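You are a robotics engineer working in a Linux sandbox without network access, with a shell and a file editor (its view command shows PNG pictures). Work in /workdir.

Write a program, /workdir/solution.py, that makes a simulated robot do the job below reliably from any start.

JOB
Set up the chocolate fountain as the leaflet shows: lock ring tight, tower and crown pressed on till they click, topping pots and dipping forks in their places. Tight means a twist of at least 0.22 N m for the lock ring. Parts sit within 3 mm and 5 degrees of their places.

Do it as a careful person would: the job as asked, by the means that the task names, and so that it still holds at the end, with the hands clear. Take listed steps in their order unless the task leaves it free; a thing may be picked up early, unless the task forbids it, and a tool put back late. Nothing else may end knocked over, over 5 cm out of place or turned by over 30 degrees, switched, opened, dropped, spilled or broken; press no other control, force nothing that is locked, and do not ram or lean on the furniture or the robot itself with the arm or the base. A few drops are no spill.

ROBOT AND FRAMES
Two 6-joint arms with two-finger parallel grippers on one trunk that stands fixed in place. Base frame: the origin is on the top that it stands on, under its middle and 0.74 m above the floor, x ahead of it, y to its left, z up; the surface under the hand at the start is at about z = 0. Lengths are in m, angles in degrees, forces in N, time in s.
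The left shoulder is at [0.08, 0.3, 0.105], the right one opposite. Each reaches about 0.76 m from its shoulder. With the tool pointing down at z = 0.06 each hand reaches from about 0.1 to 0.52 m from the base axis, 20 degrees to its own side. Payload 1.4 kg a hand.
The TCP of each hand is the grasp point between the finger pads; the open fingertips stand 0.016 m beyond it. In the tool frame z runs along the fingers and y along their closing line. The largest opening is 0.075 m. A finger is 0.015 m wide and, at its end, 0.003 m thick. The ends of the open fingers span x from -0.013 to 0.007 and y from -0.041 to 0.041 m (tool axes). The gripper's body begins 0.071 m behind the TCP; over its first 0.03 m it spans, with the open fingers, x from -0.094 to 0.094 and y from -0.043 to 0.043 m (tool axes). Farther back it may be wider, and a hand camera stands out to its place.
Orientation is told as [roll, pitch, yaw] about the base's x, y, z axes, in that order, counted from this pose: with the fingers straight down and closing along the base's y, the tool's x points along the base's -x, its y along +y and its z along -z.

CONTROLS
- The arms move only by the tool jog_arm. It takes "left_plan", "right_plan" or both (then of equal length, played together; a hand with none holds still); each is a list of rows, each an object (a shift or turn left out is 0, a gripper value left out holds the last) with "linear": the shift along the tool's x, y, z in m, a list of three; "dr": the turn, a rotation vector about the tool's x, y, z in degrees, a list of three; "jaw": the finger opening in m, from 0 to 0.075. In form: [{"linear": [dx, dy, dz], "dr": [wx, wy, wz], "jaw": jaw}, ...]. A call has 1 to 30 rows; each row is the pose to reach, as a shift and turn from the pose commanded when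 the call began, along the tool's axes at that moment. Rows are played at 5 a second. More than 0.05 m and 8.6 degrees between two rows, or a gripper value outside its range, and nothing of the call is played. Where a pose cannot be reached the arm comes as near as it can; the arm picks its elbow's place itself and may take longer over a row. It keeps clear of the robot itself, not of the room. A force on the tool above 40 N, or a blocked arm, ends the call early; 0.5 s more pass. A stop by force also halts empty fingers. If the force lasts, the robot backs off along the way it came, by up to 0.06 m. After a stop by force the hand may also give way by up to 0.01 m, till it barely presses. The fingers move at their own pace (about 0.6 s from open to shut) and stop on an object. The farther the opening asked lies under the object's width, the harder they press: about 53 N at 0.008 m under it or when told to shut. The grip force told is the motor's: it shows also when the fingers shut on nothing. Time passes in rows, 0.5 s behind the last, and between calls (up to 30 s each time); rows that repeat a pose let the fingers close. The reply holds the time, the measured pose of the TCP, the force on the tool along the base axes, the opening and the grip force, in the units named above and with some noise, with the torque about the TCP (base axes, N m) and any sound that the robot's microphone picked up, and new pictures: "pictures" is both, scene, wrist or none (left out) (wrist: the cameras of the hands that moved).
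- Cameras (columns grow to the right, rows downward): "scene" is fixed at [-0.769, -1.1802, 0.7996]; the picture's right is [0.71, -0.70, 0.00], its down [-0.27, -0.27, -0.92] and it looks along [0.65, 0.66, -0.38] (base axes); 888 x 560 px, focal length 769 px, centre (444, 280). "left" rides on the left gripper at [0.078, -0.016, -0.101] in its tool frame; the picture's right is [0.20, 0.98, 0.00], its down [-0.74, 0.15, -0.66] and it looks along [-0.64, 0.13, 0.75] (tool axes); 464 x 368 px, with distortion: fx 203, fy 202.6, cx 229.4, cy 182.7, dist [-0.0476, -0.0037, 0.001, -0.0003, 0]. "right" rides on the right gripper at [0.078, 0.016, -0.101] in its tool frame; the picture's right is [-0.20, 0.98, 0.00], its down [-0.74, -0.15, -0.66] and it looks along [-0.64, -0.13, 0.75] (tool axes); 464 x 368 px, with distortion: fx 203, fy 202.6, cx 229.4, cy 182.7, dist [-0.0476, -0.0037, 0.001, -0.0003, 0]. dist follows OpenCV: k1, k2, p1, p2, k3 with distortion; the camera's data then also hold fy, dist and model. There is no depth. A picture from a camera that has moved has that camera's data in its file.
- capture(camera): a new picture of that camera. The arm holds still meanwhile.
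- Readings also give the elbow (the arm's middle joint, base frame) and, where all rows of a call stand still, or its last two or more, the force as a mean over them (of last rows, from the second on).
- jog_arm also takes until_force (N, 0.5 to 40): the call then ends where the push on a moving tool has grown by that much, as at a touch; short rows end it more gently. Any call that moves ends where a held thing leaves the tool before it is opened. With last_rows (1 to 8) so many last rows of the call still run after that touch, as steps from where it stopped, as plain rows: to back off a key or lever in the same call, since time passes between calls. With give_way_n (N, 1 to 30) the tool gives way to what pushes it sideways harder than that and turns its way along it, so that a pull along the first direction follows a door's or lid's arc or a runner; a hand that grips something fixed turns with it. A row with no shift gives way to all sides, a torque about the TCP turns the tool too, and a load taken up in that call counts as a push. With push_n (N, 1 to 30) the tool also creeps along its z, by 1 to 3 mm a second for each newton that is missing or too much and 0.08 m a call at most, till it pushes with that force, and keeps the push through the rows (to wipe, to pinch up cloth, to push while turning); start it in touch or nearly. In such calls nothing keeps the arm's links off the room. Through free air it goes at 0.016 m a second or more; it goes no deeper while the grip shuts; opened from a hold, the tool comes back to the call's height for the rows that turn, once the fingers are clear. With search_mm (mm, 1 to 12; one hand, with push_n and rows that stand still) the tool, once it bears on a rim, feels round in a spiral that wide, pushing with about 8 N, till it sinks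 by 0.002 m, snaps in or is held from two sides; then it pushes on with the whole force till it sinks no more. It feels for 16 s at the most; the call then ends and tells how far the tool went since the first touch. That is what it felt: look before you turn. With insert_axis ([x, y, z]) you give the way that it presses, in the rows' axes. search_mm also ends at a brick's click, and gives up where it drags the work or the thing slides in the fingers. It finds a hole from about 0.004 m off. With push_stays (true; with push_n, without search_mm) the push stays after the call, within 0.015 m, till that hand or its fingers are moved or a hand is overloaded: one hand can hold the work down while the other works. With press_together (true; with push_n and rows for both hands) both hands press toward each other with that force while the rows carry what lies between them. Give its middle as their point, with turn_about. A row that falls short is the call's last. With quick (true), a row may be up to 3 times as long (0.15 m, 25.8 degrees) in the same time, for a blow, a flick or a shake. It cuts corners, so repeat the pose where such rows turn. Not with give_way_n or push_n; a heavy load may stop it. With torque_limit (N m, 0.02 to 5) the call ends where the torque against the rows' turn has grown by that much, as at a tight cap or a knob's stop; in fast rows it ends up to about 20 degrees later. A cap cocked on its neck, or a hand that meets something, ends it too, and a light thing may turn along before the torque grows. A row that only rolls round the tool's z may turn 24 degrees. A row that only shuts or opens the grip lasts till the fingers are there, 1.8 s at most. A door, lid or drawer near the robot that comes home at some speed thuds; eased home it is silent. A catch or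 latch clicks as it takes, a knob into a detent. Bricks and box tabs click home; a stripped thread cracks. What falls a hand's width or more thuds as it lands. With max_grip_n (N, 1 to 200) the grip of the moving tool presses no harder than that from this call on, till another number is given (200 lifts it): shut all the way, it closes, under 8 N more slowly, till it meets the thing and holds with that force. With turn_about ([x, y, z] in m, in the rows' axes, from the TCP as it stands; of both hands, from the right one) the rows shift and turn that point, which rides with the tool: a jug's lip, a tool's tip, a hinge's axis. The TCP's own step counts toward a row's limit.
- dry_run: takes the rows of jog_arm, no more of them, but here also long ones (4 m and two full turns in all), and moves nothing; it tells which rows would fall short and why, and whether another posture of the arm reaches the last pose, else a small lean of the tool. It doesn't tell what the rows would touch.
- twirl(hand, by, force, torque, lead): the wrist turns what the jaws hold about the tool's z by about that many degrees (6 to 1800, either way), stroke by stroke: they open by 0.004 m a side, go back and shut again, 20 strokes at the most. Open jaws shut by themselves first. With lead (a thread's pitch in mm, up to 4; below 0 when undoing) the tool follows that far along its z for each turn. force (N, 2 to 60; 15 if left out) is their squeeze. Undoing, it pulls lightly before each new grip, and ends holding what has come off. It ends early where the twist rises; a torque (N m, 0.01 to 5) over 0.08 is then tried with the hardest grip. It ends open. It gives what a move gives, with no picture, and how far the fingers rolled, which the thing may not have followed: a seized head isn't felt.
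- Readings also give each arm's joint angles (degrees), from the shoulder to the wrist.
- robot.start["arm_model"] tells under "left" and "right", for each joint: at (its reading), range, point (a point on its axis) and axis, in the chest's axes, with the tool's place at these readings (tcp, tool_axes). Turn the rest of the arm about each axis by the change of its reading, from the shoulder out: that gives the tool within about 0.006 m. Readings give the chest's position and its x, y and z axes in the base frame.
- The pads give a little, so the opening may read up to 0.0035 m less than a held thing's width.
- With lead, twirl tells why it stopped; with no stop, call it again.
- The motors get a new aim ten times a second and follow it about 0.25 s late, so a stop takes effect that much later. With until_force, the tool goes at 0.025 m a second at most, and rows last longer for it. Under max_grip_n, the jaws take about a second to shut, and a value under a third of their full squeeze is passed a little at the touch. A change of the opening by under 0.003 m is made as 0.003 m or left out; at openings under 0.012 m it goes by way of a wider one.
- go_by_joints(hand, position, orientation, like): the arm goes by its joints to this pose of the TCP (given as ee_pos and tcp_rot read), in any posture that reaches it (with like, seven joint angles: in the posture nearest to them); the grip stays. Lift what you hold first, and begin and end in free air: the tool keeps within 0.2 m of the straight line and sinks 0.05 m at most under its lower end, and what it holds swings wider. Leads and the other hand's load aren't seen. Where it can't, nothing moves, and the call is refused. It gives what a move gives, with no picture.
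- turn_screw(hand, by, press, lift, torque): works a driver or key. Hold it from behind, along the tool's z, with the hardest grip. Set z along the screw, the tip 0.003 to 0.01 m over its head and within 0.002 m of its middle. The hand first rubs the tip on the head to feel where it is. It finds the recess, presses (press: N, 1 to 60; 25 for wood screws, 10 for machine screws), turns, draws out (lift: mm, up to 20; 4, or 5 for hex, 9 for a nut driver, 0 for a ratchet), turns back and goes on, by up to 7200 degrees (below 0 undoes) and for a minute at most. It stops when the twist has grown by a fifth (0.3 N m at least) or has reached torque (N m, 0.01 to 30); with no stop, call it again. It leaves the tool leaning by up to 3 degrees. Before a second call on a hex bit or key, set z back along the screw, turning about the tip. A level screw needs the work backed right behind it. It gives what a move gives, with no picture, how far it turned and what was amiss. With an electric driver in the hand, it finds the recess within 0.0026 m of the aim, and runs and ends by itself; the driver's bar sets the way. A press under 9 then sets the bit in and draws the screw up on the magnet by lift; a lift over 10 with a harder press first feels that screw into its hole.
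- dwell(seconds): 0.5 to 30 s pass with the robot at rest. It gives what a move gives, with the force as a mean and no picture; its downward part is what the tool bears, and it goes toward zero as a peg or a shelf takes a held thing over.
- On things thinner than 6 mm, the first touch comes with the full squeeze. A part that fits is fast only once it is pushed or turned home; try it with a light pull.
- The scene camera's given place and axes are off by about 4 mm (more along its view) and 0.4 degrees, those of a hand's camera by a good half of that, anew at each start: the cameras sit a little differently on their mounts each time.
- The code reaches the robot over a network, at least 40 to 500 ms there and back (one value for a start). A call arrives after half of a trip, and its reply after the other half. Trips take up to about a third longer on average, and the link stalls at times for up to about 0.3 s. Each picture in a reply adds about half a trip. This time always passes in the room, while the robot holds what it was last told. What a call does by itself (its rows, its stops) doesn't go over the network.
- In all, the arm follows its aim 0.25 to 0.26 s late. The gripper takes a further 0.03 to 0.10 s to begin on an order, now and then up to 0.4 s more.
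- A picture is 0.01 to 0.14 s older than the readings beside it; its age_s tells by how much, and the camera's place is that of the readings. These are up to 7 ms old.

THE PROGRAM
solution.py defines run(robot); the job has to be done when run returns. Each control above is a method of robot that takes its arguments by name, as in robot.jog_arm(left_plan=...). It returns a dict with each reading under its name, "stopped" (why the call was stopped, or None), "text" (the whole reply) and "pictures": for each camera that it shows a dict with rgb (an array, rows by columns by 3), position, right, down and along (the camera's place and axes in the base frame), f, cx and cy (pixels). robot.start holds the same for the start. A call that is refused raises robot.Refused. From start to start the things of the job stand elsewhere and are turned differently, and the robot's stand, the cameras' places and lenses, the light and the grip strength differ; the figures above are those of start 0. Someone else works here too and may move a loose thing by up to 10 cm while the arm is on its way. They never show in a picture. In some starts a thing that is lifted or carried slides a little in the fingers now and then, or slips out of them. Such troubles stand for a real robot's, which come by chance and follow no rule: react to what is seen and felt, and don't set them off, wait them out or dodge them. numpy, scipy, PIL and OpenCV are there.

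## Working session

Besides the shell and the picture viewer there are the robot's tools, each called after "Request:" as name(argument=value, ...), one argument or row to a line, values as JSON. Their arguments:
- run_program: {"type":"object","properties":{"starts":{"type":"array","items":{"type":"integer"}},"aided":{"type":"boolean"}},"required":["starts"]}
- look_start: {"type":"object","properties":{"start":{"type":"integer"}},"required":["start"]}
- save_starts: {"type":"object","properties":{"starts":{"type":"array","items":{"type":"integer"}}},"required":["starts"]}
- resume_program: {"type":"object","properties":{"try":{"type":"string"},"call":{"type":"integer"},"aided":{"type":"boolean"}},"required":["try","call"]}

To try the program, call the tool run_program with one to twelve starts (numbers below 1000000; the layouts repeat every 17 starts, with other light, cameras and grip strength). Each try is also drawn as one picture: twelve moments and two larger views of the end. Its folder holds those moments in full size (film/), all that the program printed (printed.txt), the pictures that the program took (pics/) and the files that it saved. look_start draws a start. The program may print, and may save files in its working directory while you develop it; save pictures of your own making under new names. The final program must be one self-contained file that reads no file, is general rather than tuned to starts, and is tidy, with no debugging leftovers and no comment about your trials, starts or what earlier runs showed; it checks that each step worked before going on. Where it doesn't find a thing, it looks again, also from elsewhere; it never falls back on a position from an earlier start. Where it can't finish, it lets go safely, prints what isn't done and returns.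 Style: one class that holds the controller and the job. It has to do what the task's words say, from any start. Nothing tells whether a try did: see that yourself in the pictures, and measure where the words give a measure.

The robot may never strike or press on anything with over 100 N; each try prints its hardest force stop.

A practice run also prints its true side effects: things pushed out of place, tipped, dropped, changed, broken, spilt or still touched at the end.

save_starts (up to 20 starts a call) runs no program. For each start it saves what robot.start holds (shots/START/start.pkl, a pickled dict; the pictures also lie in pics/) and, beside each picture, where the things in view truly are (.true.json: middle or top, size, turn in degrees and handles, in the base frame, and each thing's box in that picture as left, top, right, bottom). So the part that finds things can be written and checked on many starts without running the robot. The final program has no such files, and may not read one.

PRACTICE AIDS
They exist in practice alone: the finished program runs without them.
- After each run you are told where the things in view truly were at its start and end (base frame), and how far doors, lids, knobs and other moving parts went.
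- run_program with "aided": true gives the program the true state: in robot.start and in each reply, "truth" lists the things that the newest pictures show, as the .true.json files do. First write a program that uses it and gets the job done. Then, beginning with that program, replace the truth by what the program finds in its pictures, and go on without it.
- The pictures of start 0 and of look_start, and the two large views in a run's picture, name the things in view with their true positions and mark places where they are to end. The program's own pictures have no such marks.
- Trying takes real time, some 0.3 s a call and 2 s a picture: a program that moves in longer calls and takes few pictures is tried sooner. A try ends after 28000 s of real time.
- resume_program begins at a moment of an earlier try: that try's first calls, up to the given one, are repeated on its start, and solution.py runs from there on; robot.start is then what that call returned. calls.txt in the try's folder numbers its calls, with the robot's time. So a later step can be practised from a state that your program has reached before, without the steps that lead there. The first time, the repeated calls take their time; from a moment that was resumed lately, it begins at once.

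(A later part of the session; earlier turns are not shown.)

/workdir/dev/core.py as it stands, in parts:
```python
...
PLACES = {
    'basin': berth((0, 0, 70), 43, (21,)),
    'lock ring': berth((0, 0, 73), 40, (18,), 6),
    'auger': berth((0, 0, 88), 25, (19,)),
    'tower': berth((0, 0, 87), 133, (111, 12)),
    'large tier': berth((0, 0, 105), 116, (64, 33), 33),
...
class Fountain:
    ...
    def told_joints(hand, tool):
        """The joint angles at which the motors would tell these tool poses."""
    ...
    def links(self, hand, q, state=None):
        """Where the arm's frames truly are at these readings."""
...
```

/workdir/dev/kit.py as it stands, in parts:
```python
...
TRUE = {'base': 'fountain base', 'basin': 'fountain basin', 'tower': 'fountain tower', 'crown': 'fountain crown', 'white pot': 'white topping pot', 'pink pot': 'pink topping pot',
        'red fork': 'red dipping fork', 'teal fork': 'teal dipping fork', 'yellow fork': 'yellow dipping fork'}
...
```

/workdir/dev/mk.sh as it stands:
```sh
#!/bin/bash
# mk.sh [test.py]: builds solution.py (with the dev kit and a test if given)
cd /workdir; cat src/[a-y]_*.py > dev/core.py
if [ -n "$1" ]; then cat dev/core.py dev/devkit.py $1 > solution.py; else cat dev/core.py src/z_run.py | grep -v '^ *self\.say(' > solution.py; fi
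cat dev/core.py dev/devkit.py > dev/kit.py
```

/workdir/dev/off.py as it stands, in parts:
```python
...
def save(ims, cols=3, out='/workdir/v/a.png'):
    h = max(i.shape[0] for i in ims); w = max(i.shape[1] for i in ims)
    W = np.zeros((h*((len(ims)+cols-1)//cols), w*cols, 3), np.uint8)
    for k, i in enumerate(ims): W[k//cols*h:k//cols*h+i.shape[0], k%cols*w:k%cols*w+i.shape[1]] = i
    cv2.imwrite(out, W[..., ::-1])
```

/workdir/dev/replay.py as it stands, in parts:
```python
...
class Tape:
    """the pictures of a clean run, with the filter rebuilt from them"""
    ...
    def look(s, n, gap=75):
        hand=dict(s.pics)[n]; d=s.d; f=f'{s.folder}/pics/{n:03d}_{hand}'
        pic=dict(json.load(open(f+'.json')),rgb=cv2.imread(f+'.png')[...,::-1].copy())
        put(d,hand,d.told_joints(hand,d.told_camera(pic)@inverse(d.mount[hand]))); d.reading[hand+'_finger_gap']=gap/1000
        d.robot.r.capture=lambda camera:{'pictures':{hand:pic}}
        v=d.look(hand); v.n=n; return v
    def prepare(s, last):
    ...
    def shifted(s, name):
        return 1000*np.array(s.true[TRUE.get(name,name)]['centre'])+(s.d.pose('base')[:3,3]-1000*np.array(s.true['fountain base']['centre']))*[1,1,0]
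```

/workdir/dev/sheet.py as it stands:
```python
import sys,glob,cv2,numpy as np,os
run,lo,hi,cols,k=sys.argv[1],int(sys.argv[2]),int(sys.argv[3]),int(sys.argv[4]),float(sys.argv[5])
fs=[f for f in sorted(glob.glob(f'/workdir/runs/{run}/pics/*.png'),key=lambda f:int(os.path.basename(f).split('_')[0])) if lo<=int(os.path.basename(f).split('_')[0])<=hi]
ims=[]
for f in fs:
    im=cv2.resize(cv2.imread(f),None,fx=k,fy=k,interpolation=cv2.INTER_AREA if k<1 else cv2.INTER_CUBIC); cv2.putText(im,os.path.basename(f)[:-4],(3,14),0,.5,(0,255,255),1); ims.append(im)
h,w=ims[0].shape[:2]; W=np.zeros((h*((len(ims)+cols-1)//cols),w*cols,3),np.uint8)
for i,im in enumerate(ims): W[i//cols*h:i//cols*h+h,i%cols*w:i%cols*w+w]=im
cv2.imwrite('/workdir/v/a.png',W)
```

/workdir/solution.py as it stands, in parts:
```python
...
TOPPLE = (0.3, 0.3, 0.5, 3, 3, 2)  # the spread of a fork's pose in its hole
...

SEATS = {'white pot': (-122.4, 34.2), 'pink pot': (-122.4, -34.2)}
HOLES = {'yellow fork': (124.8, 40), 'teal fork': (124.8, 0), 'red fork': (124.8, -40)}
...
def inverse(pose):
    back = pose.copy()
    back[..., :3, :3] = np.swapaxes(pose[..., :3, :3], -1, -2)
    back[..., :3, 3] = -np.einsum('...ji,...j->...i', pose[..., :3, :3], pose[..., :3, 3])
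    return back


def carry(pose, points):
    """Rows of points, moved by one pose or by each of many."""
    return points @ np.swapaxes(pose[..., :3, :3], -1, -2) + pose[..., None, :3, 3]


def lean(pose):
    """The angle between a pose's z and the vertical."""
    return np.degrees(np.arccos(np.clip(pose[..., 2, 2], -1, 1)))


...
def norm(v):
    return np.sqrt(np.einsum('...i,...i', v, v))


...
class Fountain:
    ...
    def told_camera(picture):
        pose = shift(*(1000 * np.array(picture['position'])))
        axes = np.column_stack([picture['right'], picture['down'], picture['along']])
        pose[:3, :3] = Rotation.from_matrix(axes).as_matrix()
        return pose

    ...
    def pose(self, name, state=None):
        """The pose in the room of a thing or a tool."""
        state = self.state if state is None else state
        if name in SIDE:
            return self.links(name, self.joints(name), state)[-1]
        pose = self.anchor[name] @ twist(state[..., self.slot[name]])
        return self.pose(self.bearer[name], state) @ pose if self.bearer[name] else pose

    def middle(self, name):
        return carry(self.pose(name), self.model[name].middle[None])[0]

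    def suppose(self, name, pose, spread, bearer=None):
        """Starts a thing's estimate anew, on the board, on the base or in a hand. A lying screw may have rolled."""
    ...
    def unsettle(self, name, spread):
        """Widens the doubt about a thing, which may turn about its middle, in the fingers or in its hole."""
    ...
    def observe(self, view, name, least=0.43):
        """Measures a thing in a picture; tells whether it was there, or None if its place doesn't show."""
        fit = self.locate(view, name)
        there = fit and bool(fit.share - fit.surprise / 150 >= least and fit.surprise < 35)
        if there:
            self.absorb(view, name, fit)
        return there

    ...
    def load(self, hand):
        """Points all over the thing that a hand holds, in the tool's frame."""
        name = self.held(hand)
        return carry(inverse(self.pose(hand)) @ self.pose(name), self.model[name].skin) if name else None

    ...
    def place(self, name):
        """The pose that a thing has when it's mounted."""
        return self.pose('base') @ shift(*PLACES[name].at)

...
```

```bash
cd /workdir/dev; ./mk.sh >/dev/null; cmp ../solution.py clean_043.py; cat > t68.py <<'E'
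from replay import *
import sys
for s in sys.argv[1:]:
    T=Tape(f'043_start{s}'); d=T.d; d.quiet=True; T.prepare(22)
    for n in ['basin','tower','large tier','medium tier','small tier','crown']: d.suppose(n,d.place(n),(0.5,0.5,1,0.5,0.5,5),'base')
    d.unsettle('base',(1,1,0,0,0,0.5))
    nums=[n for n,_ in T.pics]; seen=Counter(); ims=[]
    for n in SEATS: d.suppose(n,d.place(n),(2,2,1,2,2,1),'base')
    for n in HOLES: d.suppose(n,d.place(n),TOPPLE,'base')
    # pots: all pictures since the last fork work; forks: the closing checks
    for n in nums[-60:][::-1]:
        v=T.look(n,30); late=n>=nums[-12]
        if not any([d.observe(v,m) for m in ['base','basin','large tier','crown']]): continue
        for m in [*SEATS,*(HOLES if late else ())]:
            if d.observe(v,m,0.5): seen[m]+=1
    out=[]
    for m in [*SEATS,*HOLES]:
        B=inverse(d.place(m))@d.pose(m); mid=carry(B,d.model[m].middle[None])[0]; t=np.ix_(d.slot[m][3:5],d.slot[m][3:5])
        out.append(f'{m[:2]} n{seen[m]} {norm(mid[:2]):.1f}mm z{B[2,3]:.1f} {lean(B):.1f}±{np.sqrt(np.linalg.eigvalsh(d.spread[t]).max()):.1f}')
    print(s,*out,sep=' | ',flush=True)
E
(python t68.py 104 105 106 107 108 109 > out/a.txt 2>&1 & python t68.py 110 111 112 113 114 115 > out/b.txt 2>&1; wait); cat out/a.txt out/b.txt
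```

```text
Traceback (most recent call last):
  File "/workdir/dev/t68.py", line 4, in <module>
    T=Tape(f'043_start{s}'); d=T.d; d.quiet=True; T.prepare(22)
                                                  ~~~~~~~~~^^^^
  File "/workdir/dev/replay.py", line 23, in prepare
    d.find_board(views[:18]); d.board_doubt=6.; return views
    ~~~~~~~~~~~~^^^^^^^^^^^^
  File "/workdir/dev/kit.py", line 1102, in find_board
    self.wood[hand] = np.median(self.hues(np.vstack([rgb[weight > 0] for rgb, weight in samples])), 0)
                                          ~~~~~~~~~^^^^^^^^^^^^^^^^^^^^^^^^^^^^^^^^^^^^^^^^^^^^^^
ValueError: need at least one array to concatenate
Traceback (most recent call last):
  File "/workdir/dev/t68.py", line 4, in <module>
    T=Tape(f'043_start{s}'); d=T.d; d.quiet=True; T.prepare(22)
                                                  ~~~~~~~~~^^^^
  File "/workdir/dev/replay.py", line 23, in prepare
    d.find_board(views[:18]); d.board_doubt=6.; return views
    ~~~~~~~~~~~~^^^^^^^^^^^^
  File "/workdir/dev/kit.py", line 1102, in find_board
    self.wood[hand] = np.median(self.hues(np.vstack([rgb[weight > 0] for rgb, weight in samples])), 0)
                                          ~~~~~~~~~^^^^^^^^^^^^^^^^^^^^^^^^^^^^^^^^^^^^^^^^^^^^^^
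ValueError: need at least one array to concatenate
```

```bash
cd /workdir/dev; ls ../runs/043_start104/pics/*.png | xargs -n1 basename | sort -n | head -45 | tr '\n' ' '; echo; ls ../runs/043_start104/pics/*.png | xargs -n1 basename | sort -n | tail -20 | tr '\n' ' '; sed -i 's/T.prepare(22)/T.prepare(sorted(n for n,_ in T.pics if n)[30])/' t68.py; (python t68.py 104 105 106 107 108 109 > out/a.txt 2>&1 & python t68.py 110 111 112 113 114 115 > out/b.txt 2>&1; wait); cat out/a.txt out/b.txt
```

```text
000_left.png 000_right.png 000_scene.png 004_left.png 006_left.png 009_left.png 011_left.png 014_left.png 016_left.png 021_left.png 023_left.png 026_left.png 030_right.png 032_right.png 035_right.png 037_right.png 040_right.png 044_right.png 046_right.png 049_right.png 050_right.png 052_right.png 055_right.png 059_right.png 061_right.png 064_right.png 068_right.png 070_right.png 074_right.png 077_right.png 079_right.png 082_left.png 084_left.png 087_left.png 089_left.png 092_left.png 094_left.png 097_left.png 101_left.png 103_left.png 106_left.png 108_left.png 111_left.png 114_left.png 119_left.png 
662_left.png 664_right.png 665_left.png 669_right.png 670_left.png 671_right.png 673_right.png 674_left.png 675_right.png 677_left.png 678_left.png 679_right.png 680_left.png 681_right.png 682_left.png 684_right.png 685_left.png 686_right.png 687_left.png 688_right.png 104 | wh n3 1.7mm z-0.1 2.2±0.4 | pi n9 1.0mm z-0.4 3.1±0.3 | ye n11 1.5mm z-0.3 2.3±0.2 | te n12 2.3mm z-0.1 3.2±0.2 | re n12 1.9mm z0.6 2.1±0.2
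105 | wh n7 1.7mm z0.1 0.3±0.2 | pi n4 2.2mm z-0.1 1.9±0.4 | ye n5 2.1mm z-0.0 3.1±0.3 | te n12 2.1mm z0.0 2.2±0.2 | re n10 2.5mm z0.3 3.0±0.2
106 | wh n6 2.5mm z-1.3 1.3±0.5 | pi n14 0.5mm z-2.0 1.0±0.3 | ye n12 1.9mm z-0.0 2.4±0.2 | te n12 2.3mm z0.2 3.3±0.2 | re n12 2.1mm z0.3 2.9±0.2
107 | wh n10 1.0mm z-0.4 3.4±0.2 | pi n12 2.9mm z-1.4 0.7±0.5 | ye n12 1.9mm z0.1 2.2±0.2 | te n12 1.7mm z0.2 2.6±0.2 | re n12 1.7mm z0.0 2.1±0.2
108 | wh n10 0.6mm z-0.5 3.5±0.2 | pi n10 4.8mm z-0.8 2.8±0.2 | ye n12 2.2mm z0.1 2.8±0.2 | te n12 2.6mm z0.2 3.4±0.1 | re n12 1.9mm z0.2 3.6±0.1
109 | wh n8 0.4mm z-0.5 1.2±0.2 | pi n10 1.5mm z-1.7 2.0±0.4 | ye n12 0.7mm z-0.4 0.5±0.2 | te n12 1.6mm z-0.4 1.8±0.3 | re n3 1.9mm z-0.3 2.7±0.3
110 | wh n4 0.9mm z-0.0 0.1±0.3 | pi n9 1.8mm z-1.4 4.3±0.5 | ye n9 2.9mm z0.0 3.8±0.2 | te n10 2.4mm z0.4 2.8±0.2 | re n8 2.0mm z0.2 2.7±0.2
111 | wh n6 0.6mm z-0.4 3.1±0.3 | pi n8 1.2mm z-1.8 2.1±0.3 | ye n6 1.7mm z0.1 2.7±0.2 | te n12 1.6mm z-0.0 2.4±0.2 | re n5 1.3mm z-0.2 2.1±0.3
112 | wh n0 0.0mm z-0.0 0.0±2.0 | pi n0 0.0mm z0.0 0.0±2.0 | ye n12 1.8mm z0.3 2.3±0.2 | te n12 1.4mm z0.5 2.0±0.2 | re n12 1.5mm z0.2 2.3±0.3
113 | wh n6 1.7mm z-0.2 4.9±0.4 | pi n0 0.0mm z0.0 0.0±2.0 | ye n7 0.9mm z0.2 0.4±0.3 | te n9 2.0mm z0.3 2.7±0.3 | re n8 2.5mm z0.4 3.1±0.3
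114 | wh n7 1.3mm z-0.9 3.8±0.3 | pi n3 1.0mm z-1.2 0.7±0.3 | ye n11 1.9mm z-0.1 2.8±0.2 | te n11 2.2mm z-0.3 3.2±0.2 | re n11 1.7mm z0.2 2.1±0.1
115 | wh n11 0.5mm z-2.3 2.5±0.2 | pi n2 1.1mm z-0.4 5.2±0.4 | ye n6 1.4mm z0.1 1.8±0.3 | te n12 2.2mm z-0.3 2.6±0.2 | re n12 2.5mm z0.3 3.2±0.1
```

```bash
cd /workdir/dev; cmp ../solution.py clean_043.py && echo "solution.py is the build that was run"; cat > t69.py <<'E'
from replay import *
import sys
ims=[]
for s in sys.argv[2:]:
    T=Tape(f'043_start{s}'); d=T.d; d.quiet=True; T.prepare(sorted(n for n,_ in T.pics if n)[30])
    for n in ['basin','tower','large tier','medium tier','small tier','crown']: d.suppose(n,d.place(n),(0.5,0.5,1,0.5,0.5,5),'base')
    d.unsettle('base',(1,1,0,0,0,0.5))
    # the last picture taken with the fingers just above the pink pot's seat
    best=None
    for n,h in T.pics[-130:]:
        pic=json.load(open(f'{T.folder}/pics/{n:03d}_{h}.json')); tcp=(d.told_camera(pic)@inverse(d.mount[h]))[:3,3]-d.place('pink pot')[:3,3]
        if norm(tcp[:2])<30 and tcp[2]<80: best=n
    v=T.look(best,66); out=[]
    d.observe(v,'base'); d.observe(v,'basin')
    for m in SEATS:
        d.suppose(m,d.place(m),(2,2,1,1,1,1),'base'); ok=d.observe(v,m,0.36); B=inverse(d.place(m))@d.pose(m)
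        out.append(f'{m[:5]} {ok} {norm(carry(B,d.model[m].middle[None])[0][:2]):.1f}mm z{B[2,3]:.1f} {lean(B):.1f}')
    print(s,best,*out,sep=' | ',flush=True)
    im=v.lens['rgb'].copy(); cv2.putText(im,f'{s}:{best}',(3,16),0,.6,(0,255,255),2); ims.append(im)
save(ims,3,f'/workdir/v/{sys.argv[1]}.png')
E
(python t69.py a 104 105 106 107 108 109 > out/a.txt 2>&1 & python t69.py b 110 111 112 113 114 115 > out/b.txt 2>&1; wait); cat out/a.txt out/b.txt
```

```text
solution.py is the build that was run
104 | 562 | white True 0.3mm z-0.0 0.3 | pink  True 0.9mm z-0.0 2.3
Traceback (most recent call last):
  File "/workdir/dev/t69.py", line 13, in <module>
    v=T.look(best,66); out=[]
  File "/workdir/dev/replay.py", line 10, in look
    hand=dict(s.pics)[n]; d=s.d; f=f'{s.folder}/pics/{n:03d}_{hand}'
         ~~~~~~~~~~~~^^^
KeyError: None
110 | 586 | white True 1.5mm z0.3 0.7 | pink  True 1.1mm z0.2 1.0
111 | 548 | white True 1.0mm z-0.5 2.7 | pink  True 2.9mm z0.2 0.5
112 | 515 | white True 0.9mm z-0.2 1.6 | pink  True 0.4mm z0.4 0.8
113 | 531 | white True 0.5mm z-0.3 1.1 | pink  True 1.0mm z1.2 1.4
114 | 544 | white True 2.6mm z-0.3 2.5 | pink  True 2.0mm z-0.3 2.4
115 | 541 | white True 1.6mm z-0.4 0.4 | pink  True 1.4mm z0.1 0.5
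```

View /workdir/v/a.png

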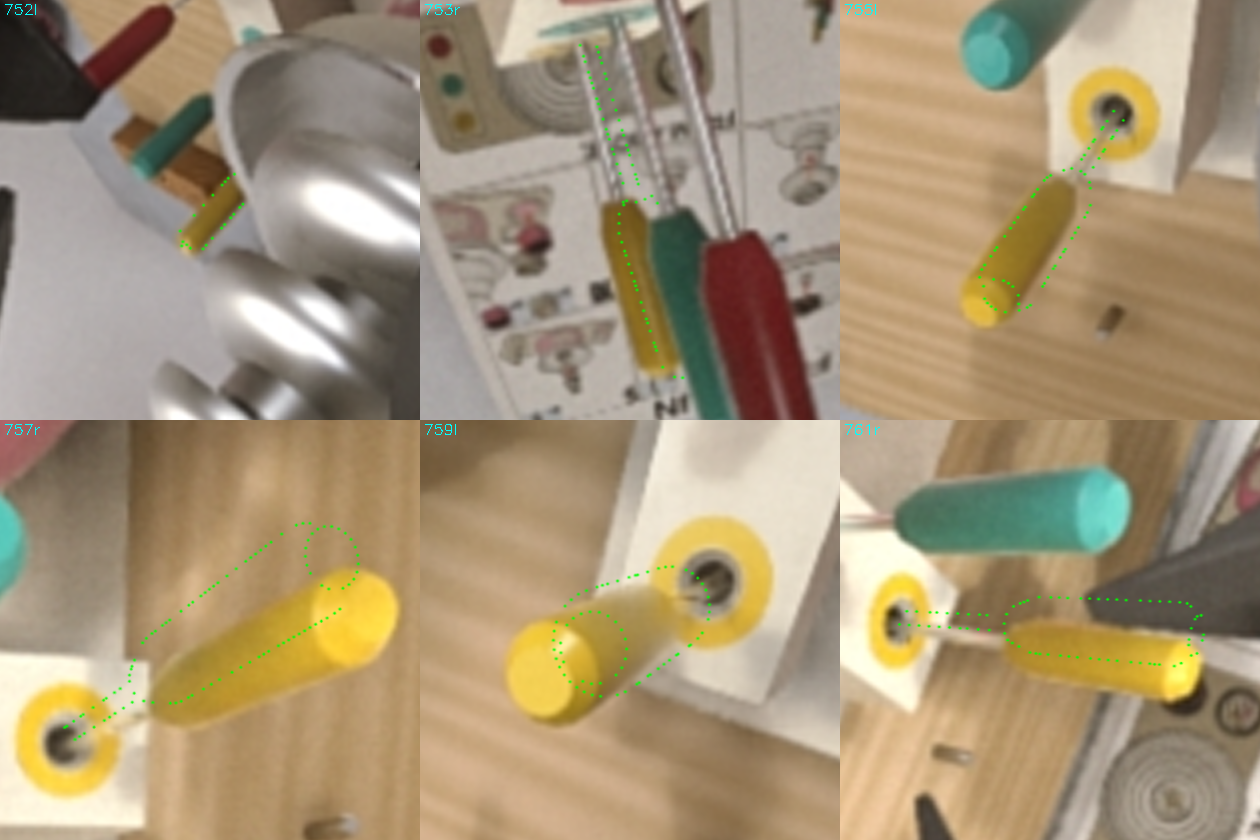

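View /workdir/v/b.png

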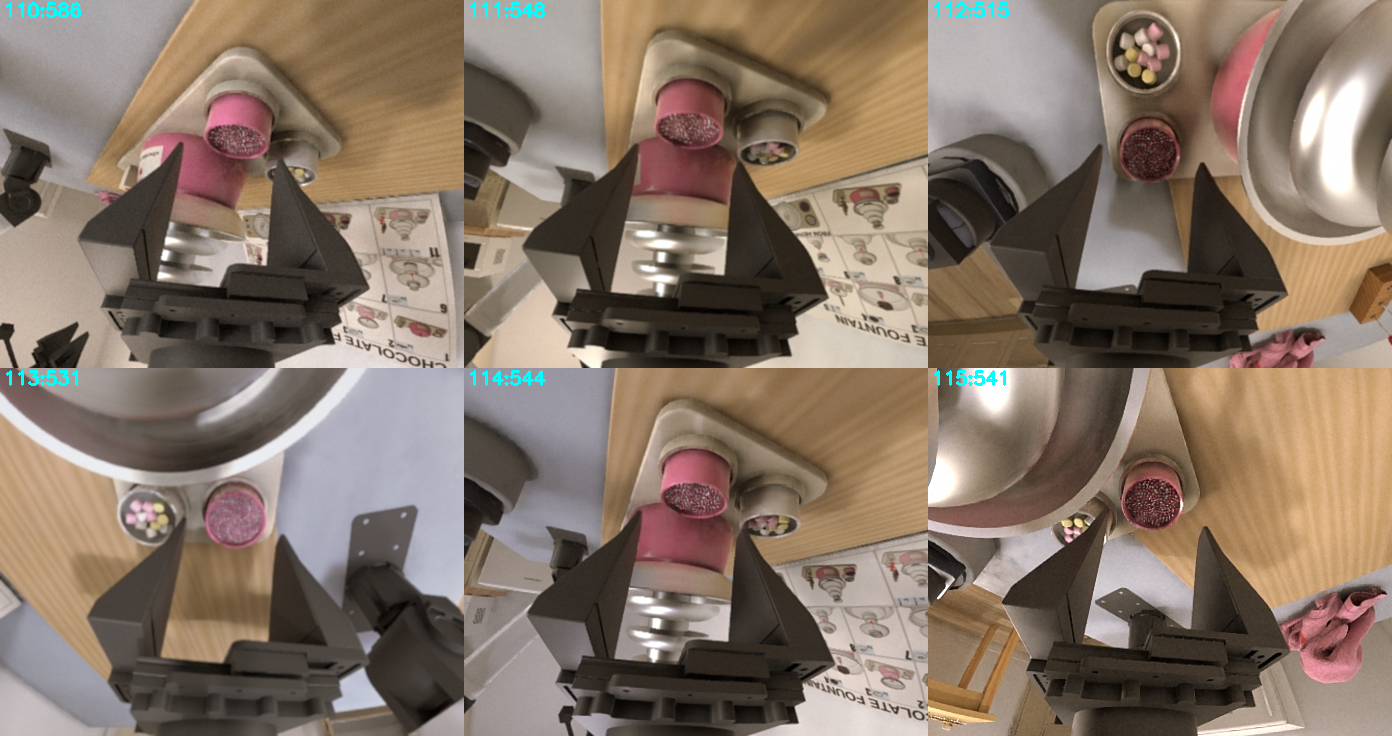

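```bash
cd /workdir/dev; sed -i 's/T.pics\[-130:\]/T.pics[100:]/' t69.py; (python t69.py c 104 105 106 > out/a.txt 2>&1 & python t69.py d 107 108 109 > out/b.txt 2>&1; wait); cat out/a.txt out/b.txt; python -c "
import cv2,numpy as np
cv2.imwrite('/workdir/v/pots_104_109.png',np.vstack([cv2.imread('/workdir/v/c.png'),cv2.imread('/workdir/v/d.png')]))"
```

```text
104 | 562 | white True 0.3mm z-0.0 0.3 | pink  True 0.9mm z-0.0 2.3
105 | 580 | white True 0.8mm z-0.4 0.5 | pink  True 1.7mm z-0.3 0.5
106 | 589 | white True 0.3mm z-0.1 0.3 | pink  True 1.4mm z0.3 1.1
107 | 509 | white True 1.4mm z-0.4 1.9 | pink  True 2.3mm z-0.0 1.0
108 | 504 | white True 2.0mm z-0.4 1.1 | pink  True 1.0mm z-0.3 1.3
109 | 571 | white True 1.2mm z0.4 1.1 | pink  True 1.5mm z-0.3 0.4
```

View /workdir/v/pots_104_109.png

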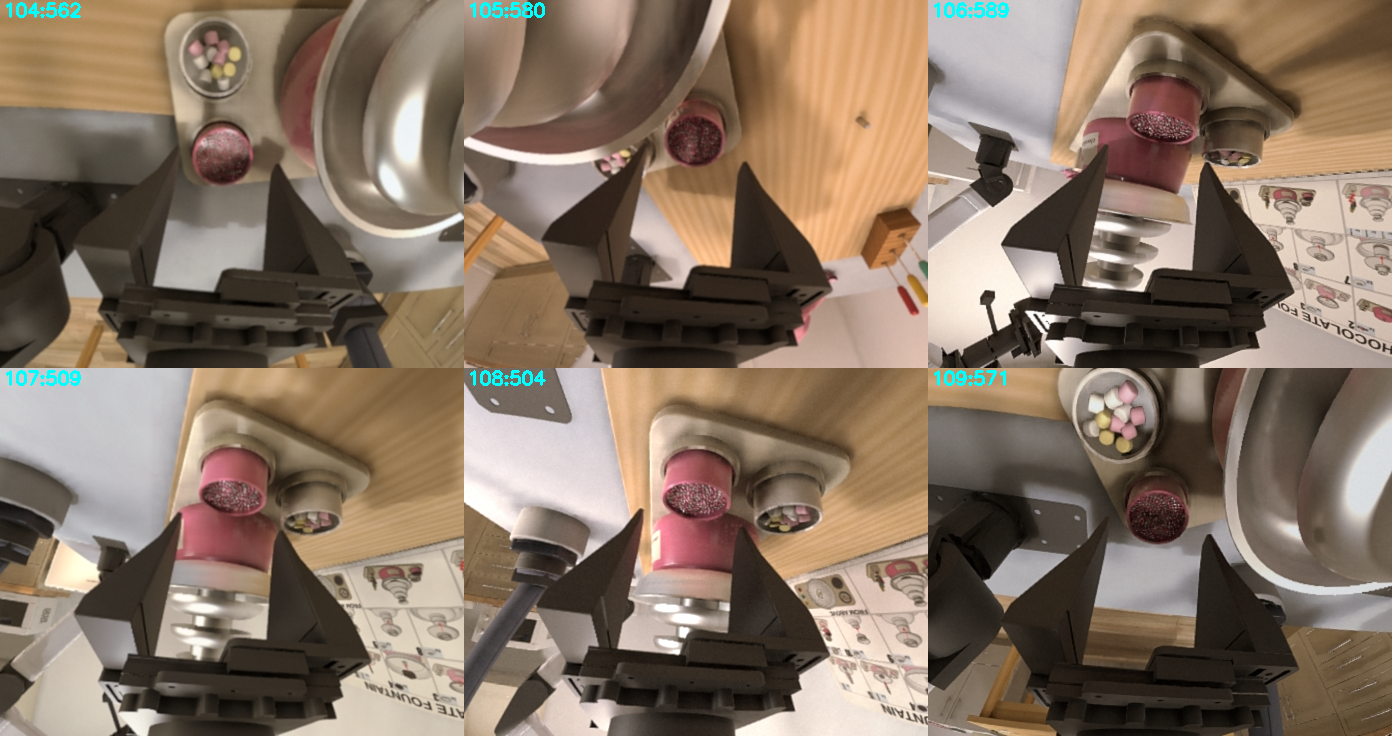

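```bash
cd /workdir/dev; cat > t70.py <<'E'
from replay import *
import sys,itertools
for s in sys.argv[1:]:
    T=Tape(f'043_start{s}'); d=T.d; d.quiet=True; T.prepare(sorted(n for n,_ in T.pics if n)[30])
    spots={'F':d.place('basin')[:3,3],**{'>'+m[:2]:d.place(m)[:3,3] for m in [*SEATS,*HOLES]}}
    for m in PLACES:
        if TRUE.get(m,m) in T.true: spots[m[:3]]=T.shifted(m)
    tags=[]
    for n,h in T.pics:
        if n==0: continue
        pic=json.load(open(f'{T.folder}/pics/{n:03d}_{h}.json')); tool=d.told_camera(pic)@inverse(d.mount[h])
        tool=d.links(h,d.told_joints(h,tool))[-1]; p=carry(tool,np.array([[0,0,8.]]))[0]
        k=min(spots,key=lambda k:norm(spots[k][:2]-p[:2])); r=norm(spots[k][:2]-p[:2])
        near=r<(95 if k=='bas' else 22) and p[2]<(330 if k=='F' else 185)
        tags.append((k if near else 'low' if p[2]<75 else '.',n,h))
    tags=[t for t in tags if t[1]>tags[34][1]]
    out=[]; dots=0; last=None
    for k,g in itertools.groupby(tags,key=lambda t:t[0]):
        g=list(g)
        if k=='.':
            if len(g)>4: out.append([f'~LOOK',g[0][1],len(g)])
        elif out and out[-1][0]==k+g[0][2][0].upper(): out[-1][2]+=len(g)
        else: out.append([k+g[0][2][0].upper(),g[0][1],len(g)])
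    print(s,' '.join(f'{k}@{n}x{c}' for k,n,c in out),flush=True); print()
E
(python t70.py 104 105 106 107 108 109 > out/a.txt 2>&1 & python t70.py 110 111 112 113 114 115 > out/b.txt 2>&1; wait); cat out/a.txt out/b.txt
```

```text
104 basL@111x3 ~LOOK@122x5 locR@138x3 FR@151x12 augR@231x3 FR@244x6 towR@260x1 lowR@263x10 FR@297x10 larR@337x3 FR@350x5 medR@372x3 FR@383x5 smaR@405x2 ~LOOK@409x7 lowR@425x2 FR@434x4 croL@450x3 FL@465x5 whiL@488x3 >whL@501x5 pinL@515x3 ~LOOK@523x6 pinL@537x3 >piL@549x5 yelR@566x2 >yeR@578x7 teaR@605x2 >teR@617x7 redR@642x2 >reR@654x6 ~LOOK@673x14

105 ~LOOK@102x5 basL@115x3 ~LOOK@128x6 locL@147x3 FL@160x12 augR@235x3 FR@247x5 lowL@262x1 towL@266x2 FL@276x9 larL@311x3 FL@327x1 >piR@328x1 FL@332x1 >piR@333x1 FL@335x1 >piR@336x1 FL@338x1 >piR@339x1 FL@343x1 >piR@344x1 FL@348x1 medR@352x3 FR@364x5 smaR@386x3 FR@399x5 croL@421x3 FL@437x8 whiL@467x3 >whL@480x5 pinL@496x3 lowL@508x6 ~LOOK@530x8 lowL@549x3 >piL@563x6 yelR@583x2 >yeR@595x1 basL@596x1 >yeR@600x1 basL@601x2 >yeR@608x1 basL@609x1 >yeR@612x1 basL@613x1 >yeR@617x1 basL@618x1 >yeR@622x1 basL@623x1 >yeR@625x1 basL@626x1 >yeR@629x1 basL@630x1 >yeR@634x1 basL@635x1 >yeR@636x1 teaR@639x2 >teR@652x1 basL@653x1 >teR@657x1 basL@658x1 >teR@663x1 basL@664x1 >teR@668x1 basL@669x1 >teR@671x1 basL@672x1 >teR@674x1 basL@675x1 >teR@679x1 basL@680x1 >teR@681x1 redR@684x2 >reR@698x10 >reL@742x24 >teL@839x14

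106 ~LOOK@95x5 basL@107x3 ~LOOK@119x6 locL@137x2 ~LOOK@142x6 locL@155x3 FL@166x12 augR@242x3 FR@252x5 towR@267x2 ~LOOK@271x6 lowR@284x11 FL@328x10 larR@368x3 FR@382x7 medR@412x3 FR@425x6 smaR@451x3 FR@465x4 croL@482x3 FL@496x5 whiL@518x3 >whL@529x9 pinL@559x3 >piL@572x6 yelR@592x2 >yeR@603x7 teaR@630x2 >teR@644x6 redR@665x2 >reR@677x13

107 ~LOOK@100x5 basL@114x3 ~LOOK@125x5 locL@140x3 FL@153x13 augR@229x3 FR@241x6 towR@260x3 FR@271x10 larR@314x3 FR@326x5 medR@347x3 FR@362x6 smaR@389x3 FR@404x4 croL@421x3 FL@433x5 whiL@457x3 >whL@469x5 pinL@485x3 >piL@497x5 yelR@512x2 >yeR@523x8 teaR@555x2 >teR@567x6 redR@587x2 >reR@598x8 >reL@633x13

108 basL@96x4 ~LOOK@120x6 locL@137x3 FL@151x12 augL@226x3 FL@236x5 towR@252x1 lowR@254x2 FR@263x9 larL@298x3 FL@313x1 >teR@314x1 FL@318x1 >teR@319x1 FL@321x1 >teR@322x1 FL@325x1 >teR@326x1 FL@329x1 >teR@330x1 FL@334x1 >teR@335x1 FL@339x1 medR@342x3 FR@356x5 smaL@377x3 FL@392x5 croL@414x3 FL@428x4 whiL@446x3 >whL@457x5 pinL@474x3 >piL@487x6 yelR@507x2 >yeR@518x6 teaR@540x2 >teR@551x7 redR@575x2 >reR@587x8 >yeR@617x13

109 basL@111x4 ~LOOK@124x11 FR@156x5 locL@180x2 croL@185x1 lowL@197x3 FL@207x13 augR@286x3 FR@298x6 towL@316x1 ~LOOK@319x7 lowR@336x3 FR@347x9 larR@383x3 FR@396x1 >whL@397x1 FR@401x1 >whL@402x1 FR@405x1 >whL@406x1 FR@410x1 >whL@411x1 FR@415x1 medR@419x3 FR@434x5 smaR@454x3 FR@467x4 croL@484x3 FL@498x4 whiL@515x3 >whL@527x6 pinL@546x3 >piL@559x5 yelR@576x2 >yeR@587x6 teaR@609x2 >teR@620x6 redR@642x2 >reR@653x11 ~LOOK@689x8

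110 basL@107x4 ~LOOK@123x6 locL@143x3 FL@154x12 augR@230x3 FR@242x5 towR@256x3 FR@269x13 larR@328x3 FR@342x6 medR@368x3 FR@383x5 smaR@404x3 FR@419x4 croR@436x12 FR@481x4 whiL@499x3 >whL@510x7 pinL@532x3 ~LOOK@543x6 pinL@557x3 >piL@568x6 yelR@589x2 >yeR@602x16 teaR@667x2 >teR@682x7 redR@709x2 >reR@721x7 ~LOOK@744x16

111 >piL@102x1 basL@105x4 ~LOOK@129x6 locL@147x3 FL@159x12 augR@237x3 FR@250x5 towR@265x1 lowR@269x2 FR@279x11 larR@324x3 FR@339x8 medR@377x3 FR@389x5 smaR@410x3 FR@425x4 lowR@442x10 FL@479x4 whiL@497x3 >whL@509x6 pinL@526x3 >piL@535x5 yelR@551x2 >yeR@564x6 teaR@584x2 >teR@597x6 redR@618x2 >reR@630x9 ~LOOK@659x8

112 basL@93x5 ~LOOK@116x7 locL@136x3 FL@148x12 augR@222x3 FR@235x5 towR@250x2 lowR@261x1 FR@264x11 larL@309x3 FL@324x6 medR@352x3 FR@363x5 smaR@385x3 FR@400x4 croL@417x3 FL@431x4 whiL@450x3 >whL@463x7 pinL@485x3 >piL@498x6 yelR@518x2 >yeR@532x7 teaR@558x2 >teR@569x7 redR@596x2 >reR@607x13

113 basL@112x3 ~LOOK@122x5 locL@137x3 FL@150x12 augR@225x3 FR@237x5 towR@252x3 FR@263x11 larR@308x2 ~LOOK@313x7 lowL@330x2 FL@341x1 >teR@342x1 FL@346x1 >teR@347x1 FL@351x1 >teR@352x1 FL@355x1 >teR@356x1 FL@360x1 >teR@361x1 FL@365x1 medR@368x3 FR@380x5 smaR@400x3 FR@411x5 croR@432x3 FR@444x6 whiL@469x3 >whL@482x7 pinL@504x3 >piL@517x5 yelR@534x2 >yeR@548x6 teaR@568x2 >teR@580x6 >reR@610x9 ~LOOK@636x14

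114 basL@103x4 ~LOOK@118x6 locR@139x3 FR@152x12 augR@225x3 FR@236x5 towR@251x2 ~LOOK@256x6 lowR@270x3 locR@282x9 FR@316x10 larR@352x3 FR@366x5 medR@387x3 FR@401x6 smaR@426x3 FR@440x5 croL@460x3 FL@473x6 whiL@497x3 >whL@506x5 pinL@520x3 >piL@530x5 yelR@547x2 >yeR@559x6 teaR@581x2 >teR@595x6 redR@616x2 >reR@631x9 ~LOOK@658x9

115 basL@105x3 ~LOOK@116x5 locR@133x3 FR@146x12 augR@222x3 FR@232x6 towR@250x2 ~LOOK@254x6 lowR@269x11 FL@311x9 larR@347x3 FR@360x1 >yeL@361x1 FR@365x1 >yeL@366x1 FR@370x1 >yeL@371x1 FR@374x1 >yeL@375x1 FR@379x1 >yeL@380x1 FR@384x1 medR@387x3 FR@399x5 smaR@420x3 FR@435x4 croR@452x3 FR@467x4 whiL@486x3 >whL@498x5 pinL@514x3 >piL@527x5 yelR@544x2 >yeR@557x1 basL@558x1 >yeR@563x1 basL@564x1 >yeR@566x1 basL@567x1 >yeR@569x1 basL@570x1 >yeR@574x1 basL@575x1 >yeR@576x3 >yeL@593x15 teaR@653x2 >teR@664x1 basL@665x1 >teR@670x1 basL@671x1 >teR@673x1 basL@674x1 >teR@676x1 basL@677x1 >teR@681x1 basL@682x1 >teR@683x1 redR@687x2 >reR@700x14
```

```bash
cd /workdir/dev; python sheet.py 043_start104 515 549 5 0.55; cp ../v/a.png ../v/s104.png; python sheet.py 043_start110 532 568 5 0.55; cp ../v/a.png ../v/s110.png; python sheet.py 043_start105 496 563 6 0.5; cp ../v/a.png ../v/s105.png; python sheet.py 043_start109 111 207 7 0.45; cp ../v/a.png ../v/s109.png
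```

```text
(no output)
```

View /workdir/v/s104.png

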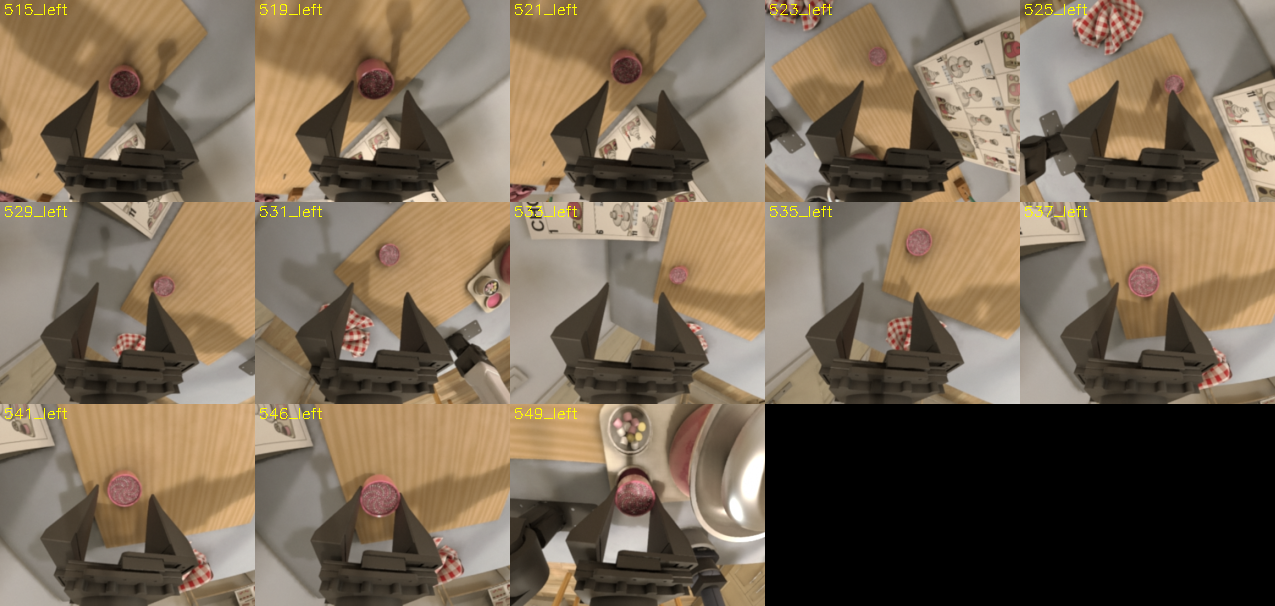

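View /workdir/v/s110.png

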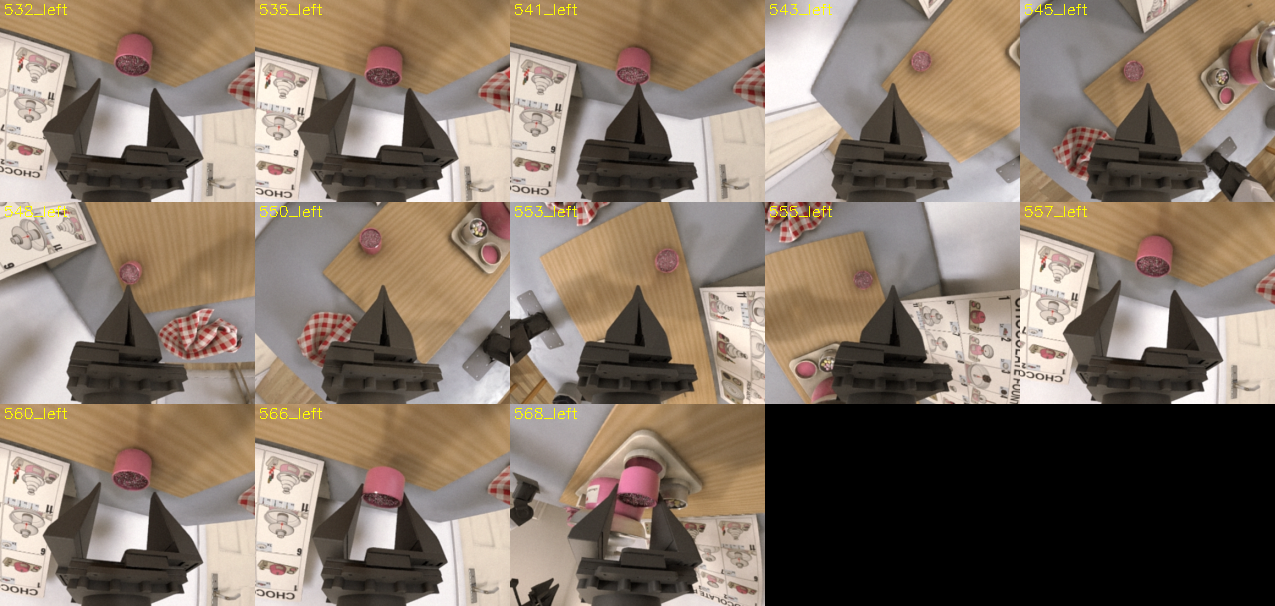

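View /workdir/v/s105.png

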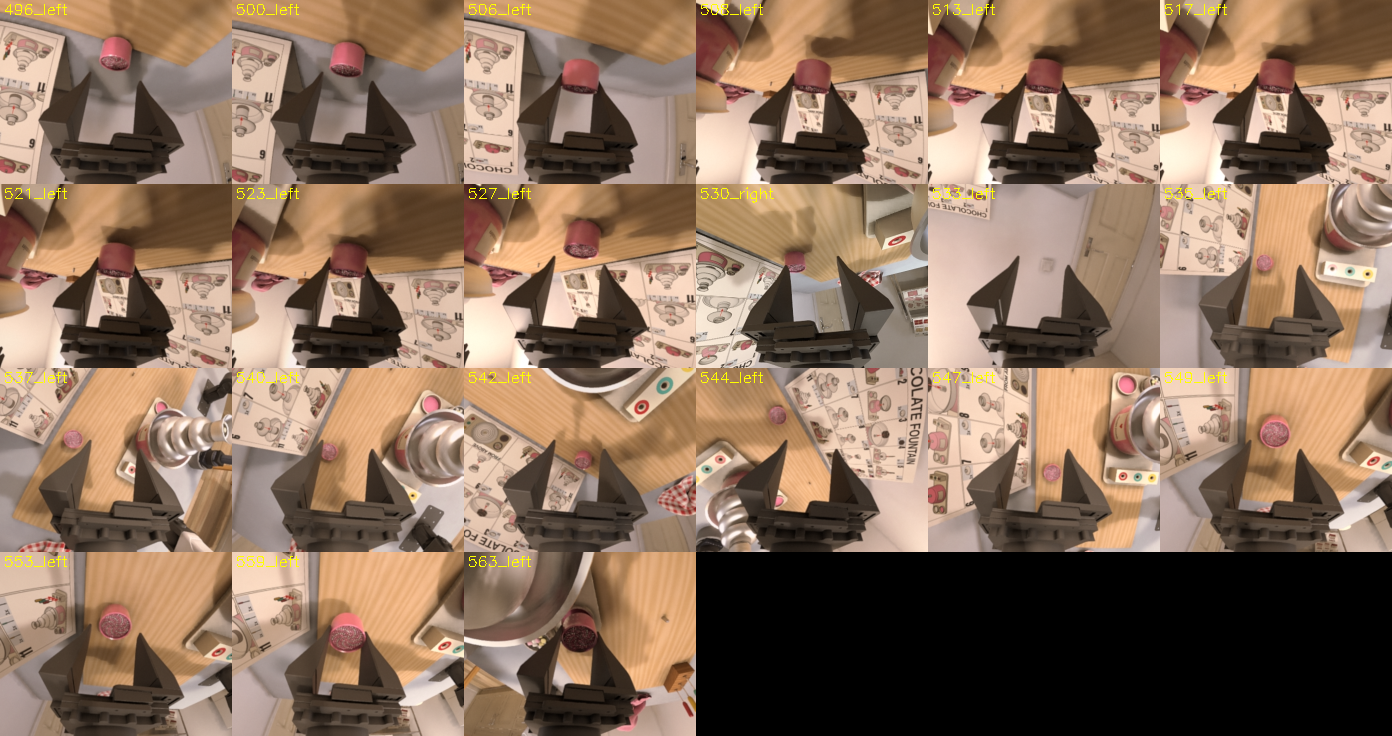

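View /workdir/v/s109.png

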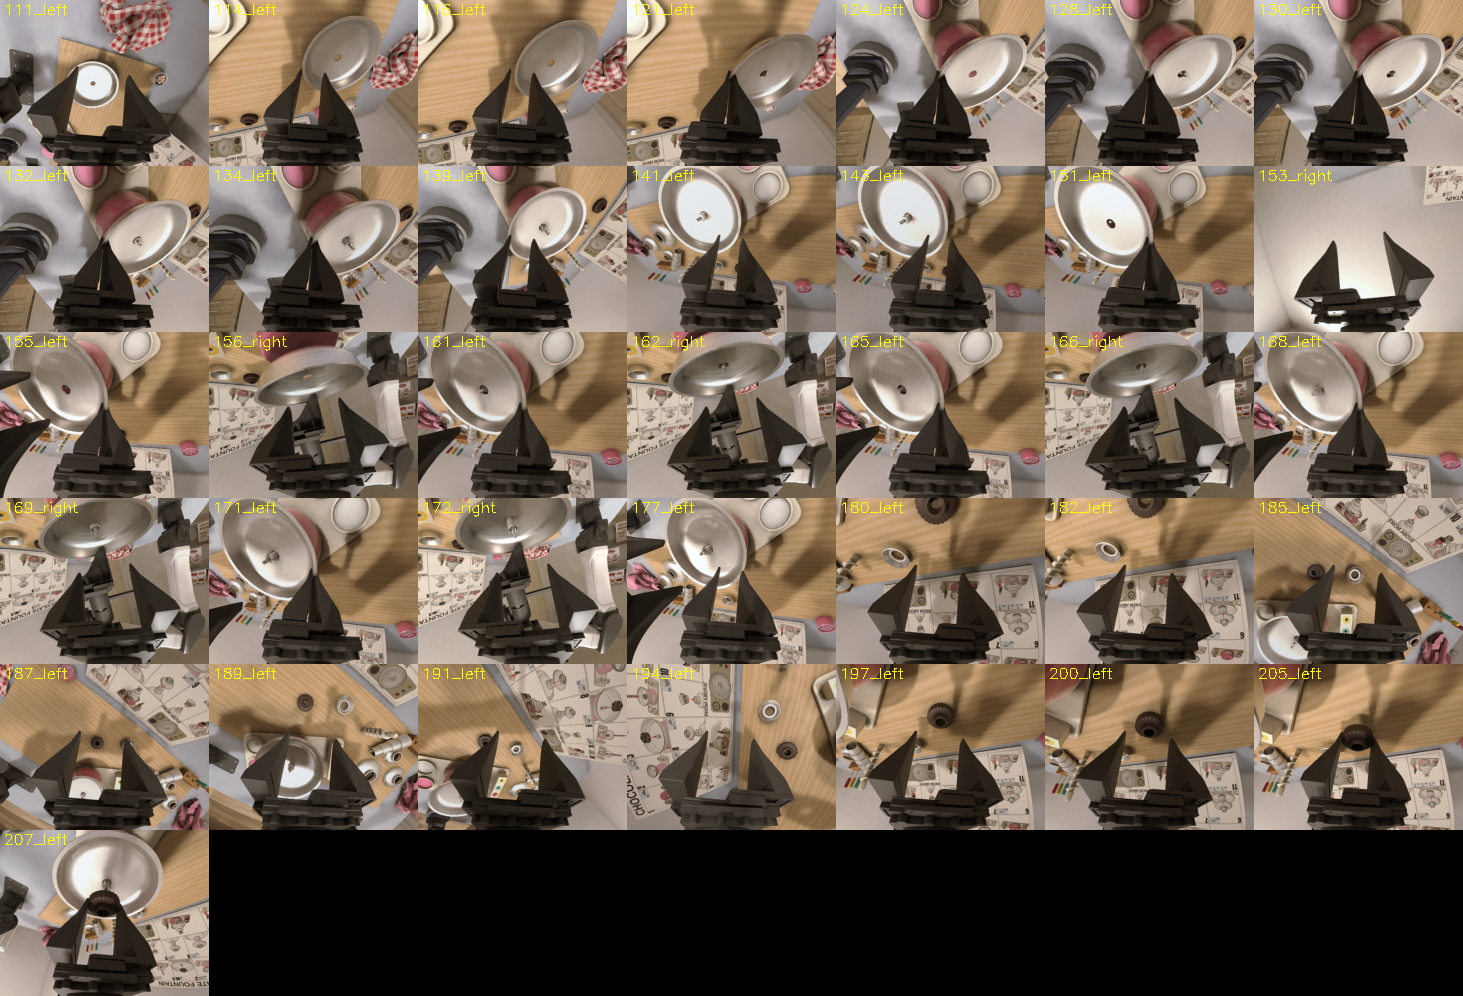

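```bash
cd /workdir/dev; cat > t71.py <<'E'
import glob,os,cv2,numpy as np
def pics(s): return sorted((int(os.path.basename(f).split('_')[0]),f) for f in glob.glob(f'/workdir/runs/043_start{s}/pics/*.png'))
def sheet(items,cols,k,out):
    ims=[]
    for s,n,f in items:
        im=cv2.resize(cv2.imread(f),None,fx=k,fy=k,interpolation=cv2.INTER_AREA); cv2.putText(im,f'{s}:{n}',(3,14),0,.5,(0,255,255),1); ims.append(im)
    h,w=ims[0].shape[:2]; W=np.zeros((h*-(-len(ims)//cols),w*cols,3),np.uint8)
    for i,im in enumerate(ims): W[i//cols*h:i//cols*h+h,i%cols*w:i%cols*w+w]=im
    cv2.imwrite(out,W)
tower={104:260,105:262,106:267,107:260,108:252,109:316,110:256,111:265,112:250,113:252,114:251,115:250}
sheet([(s,*[p for p in pics(s) if p[0]<n][-1]) for s,n in tower.items()],4,0.75,'/workdir/v/augers.png')
again=[(104,405),(106,137),(106,267),(109,316),(113,308),(114,251),(115,250)]
sheet([(s,*[p for p in pics(s) if p[0]>=n][j]) for j in (0,1,3) for s,n in again],7,0.45,'/workdir/v/again.png')
sheet([(105,*p) for p in pics(105) if p[0]>=698 and 'left' in p[1]][:40],8,0.38,'/workdir/v/forks105.png')
E
python t71.py
```

```text
(no output)
```

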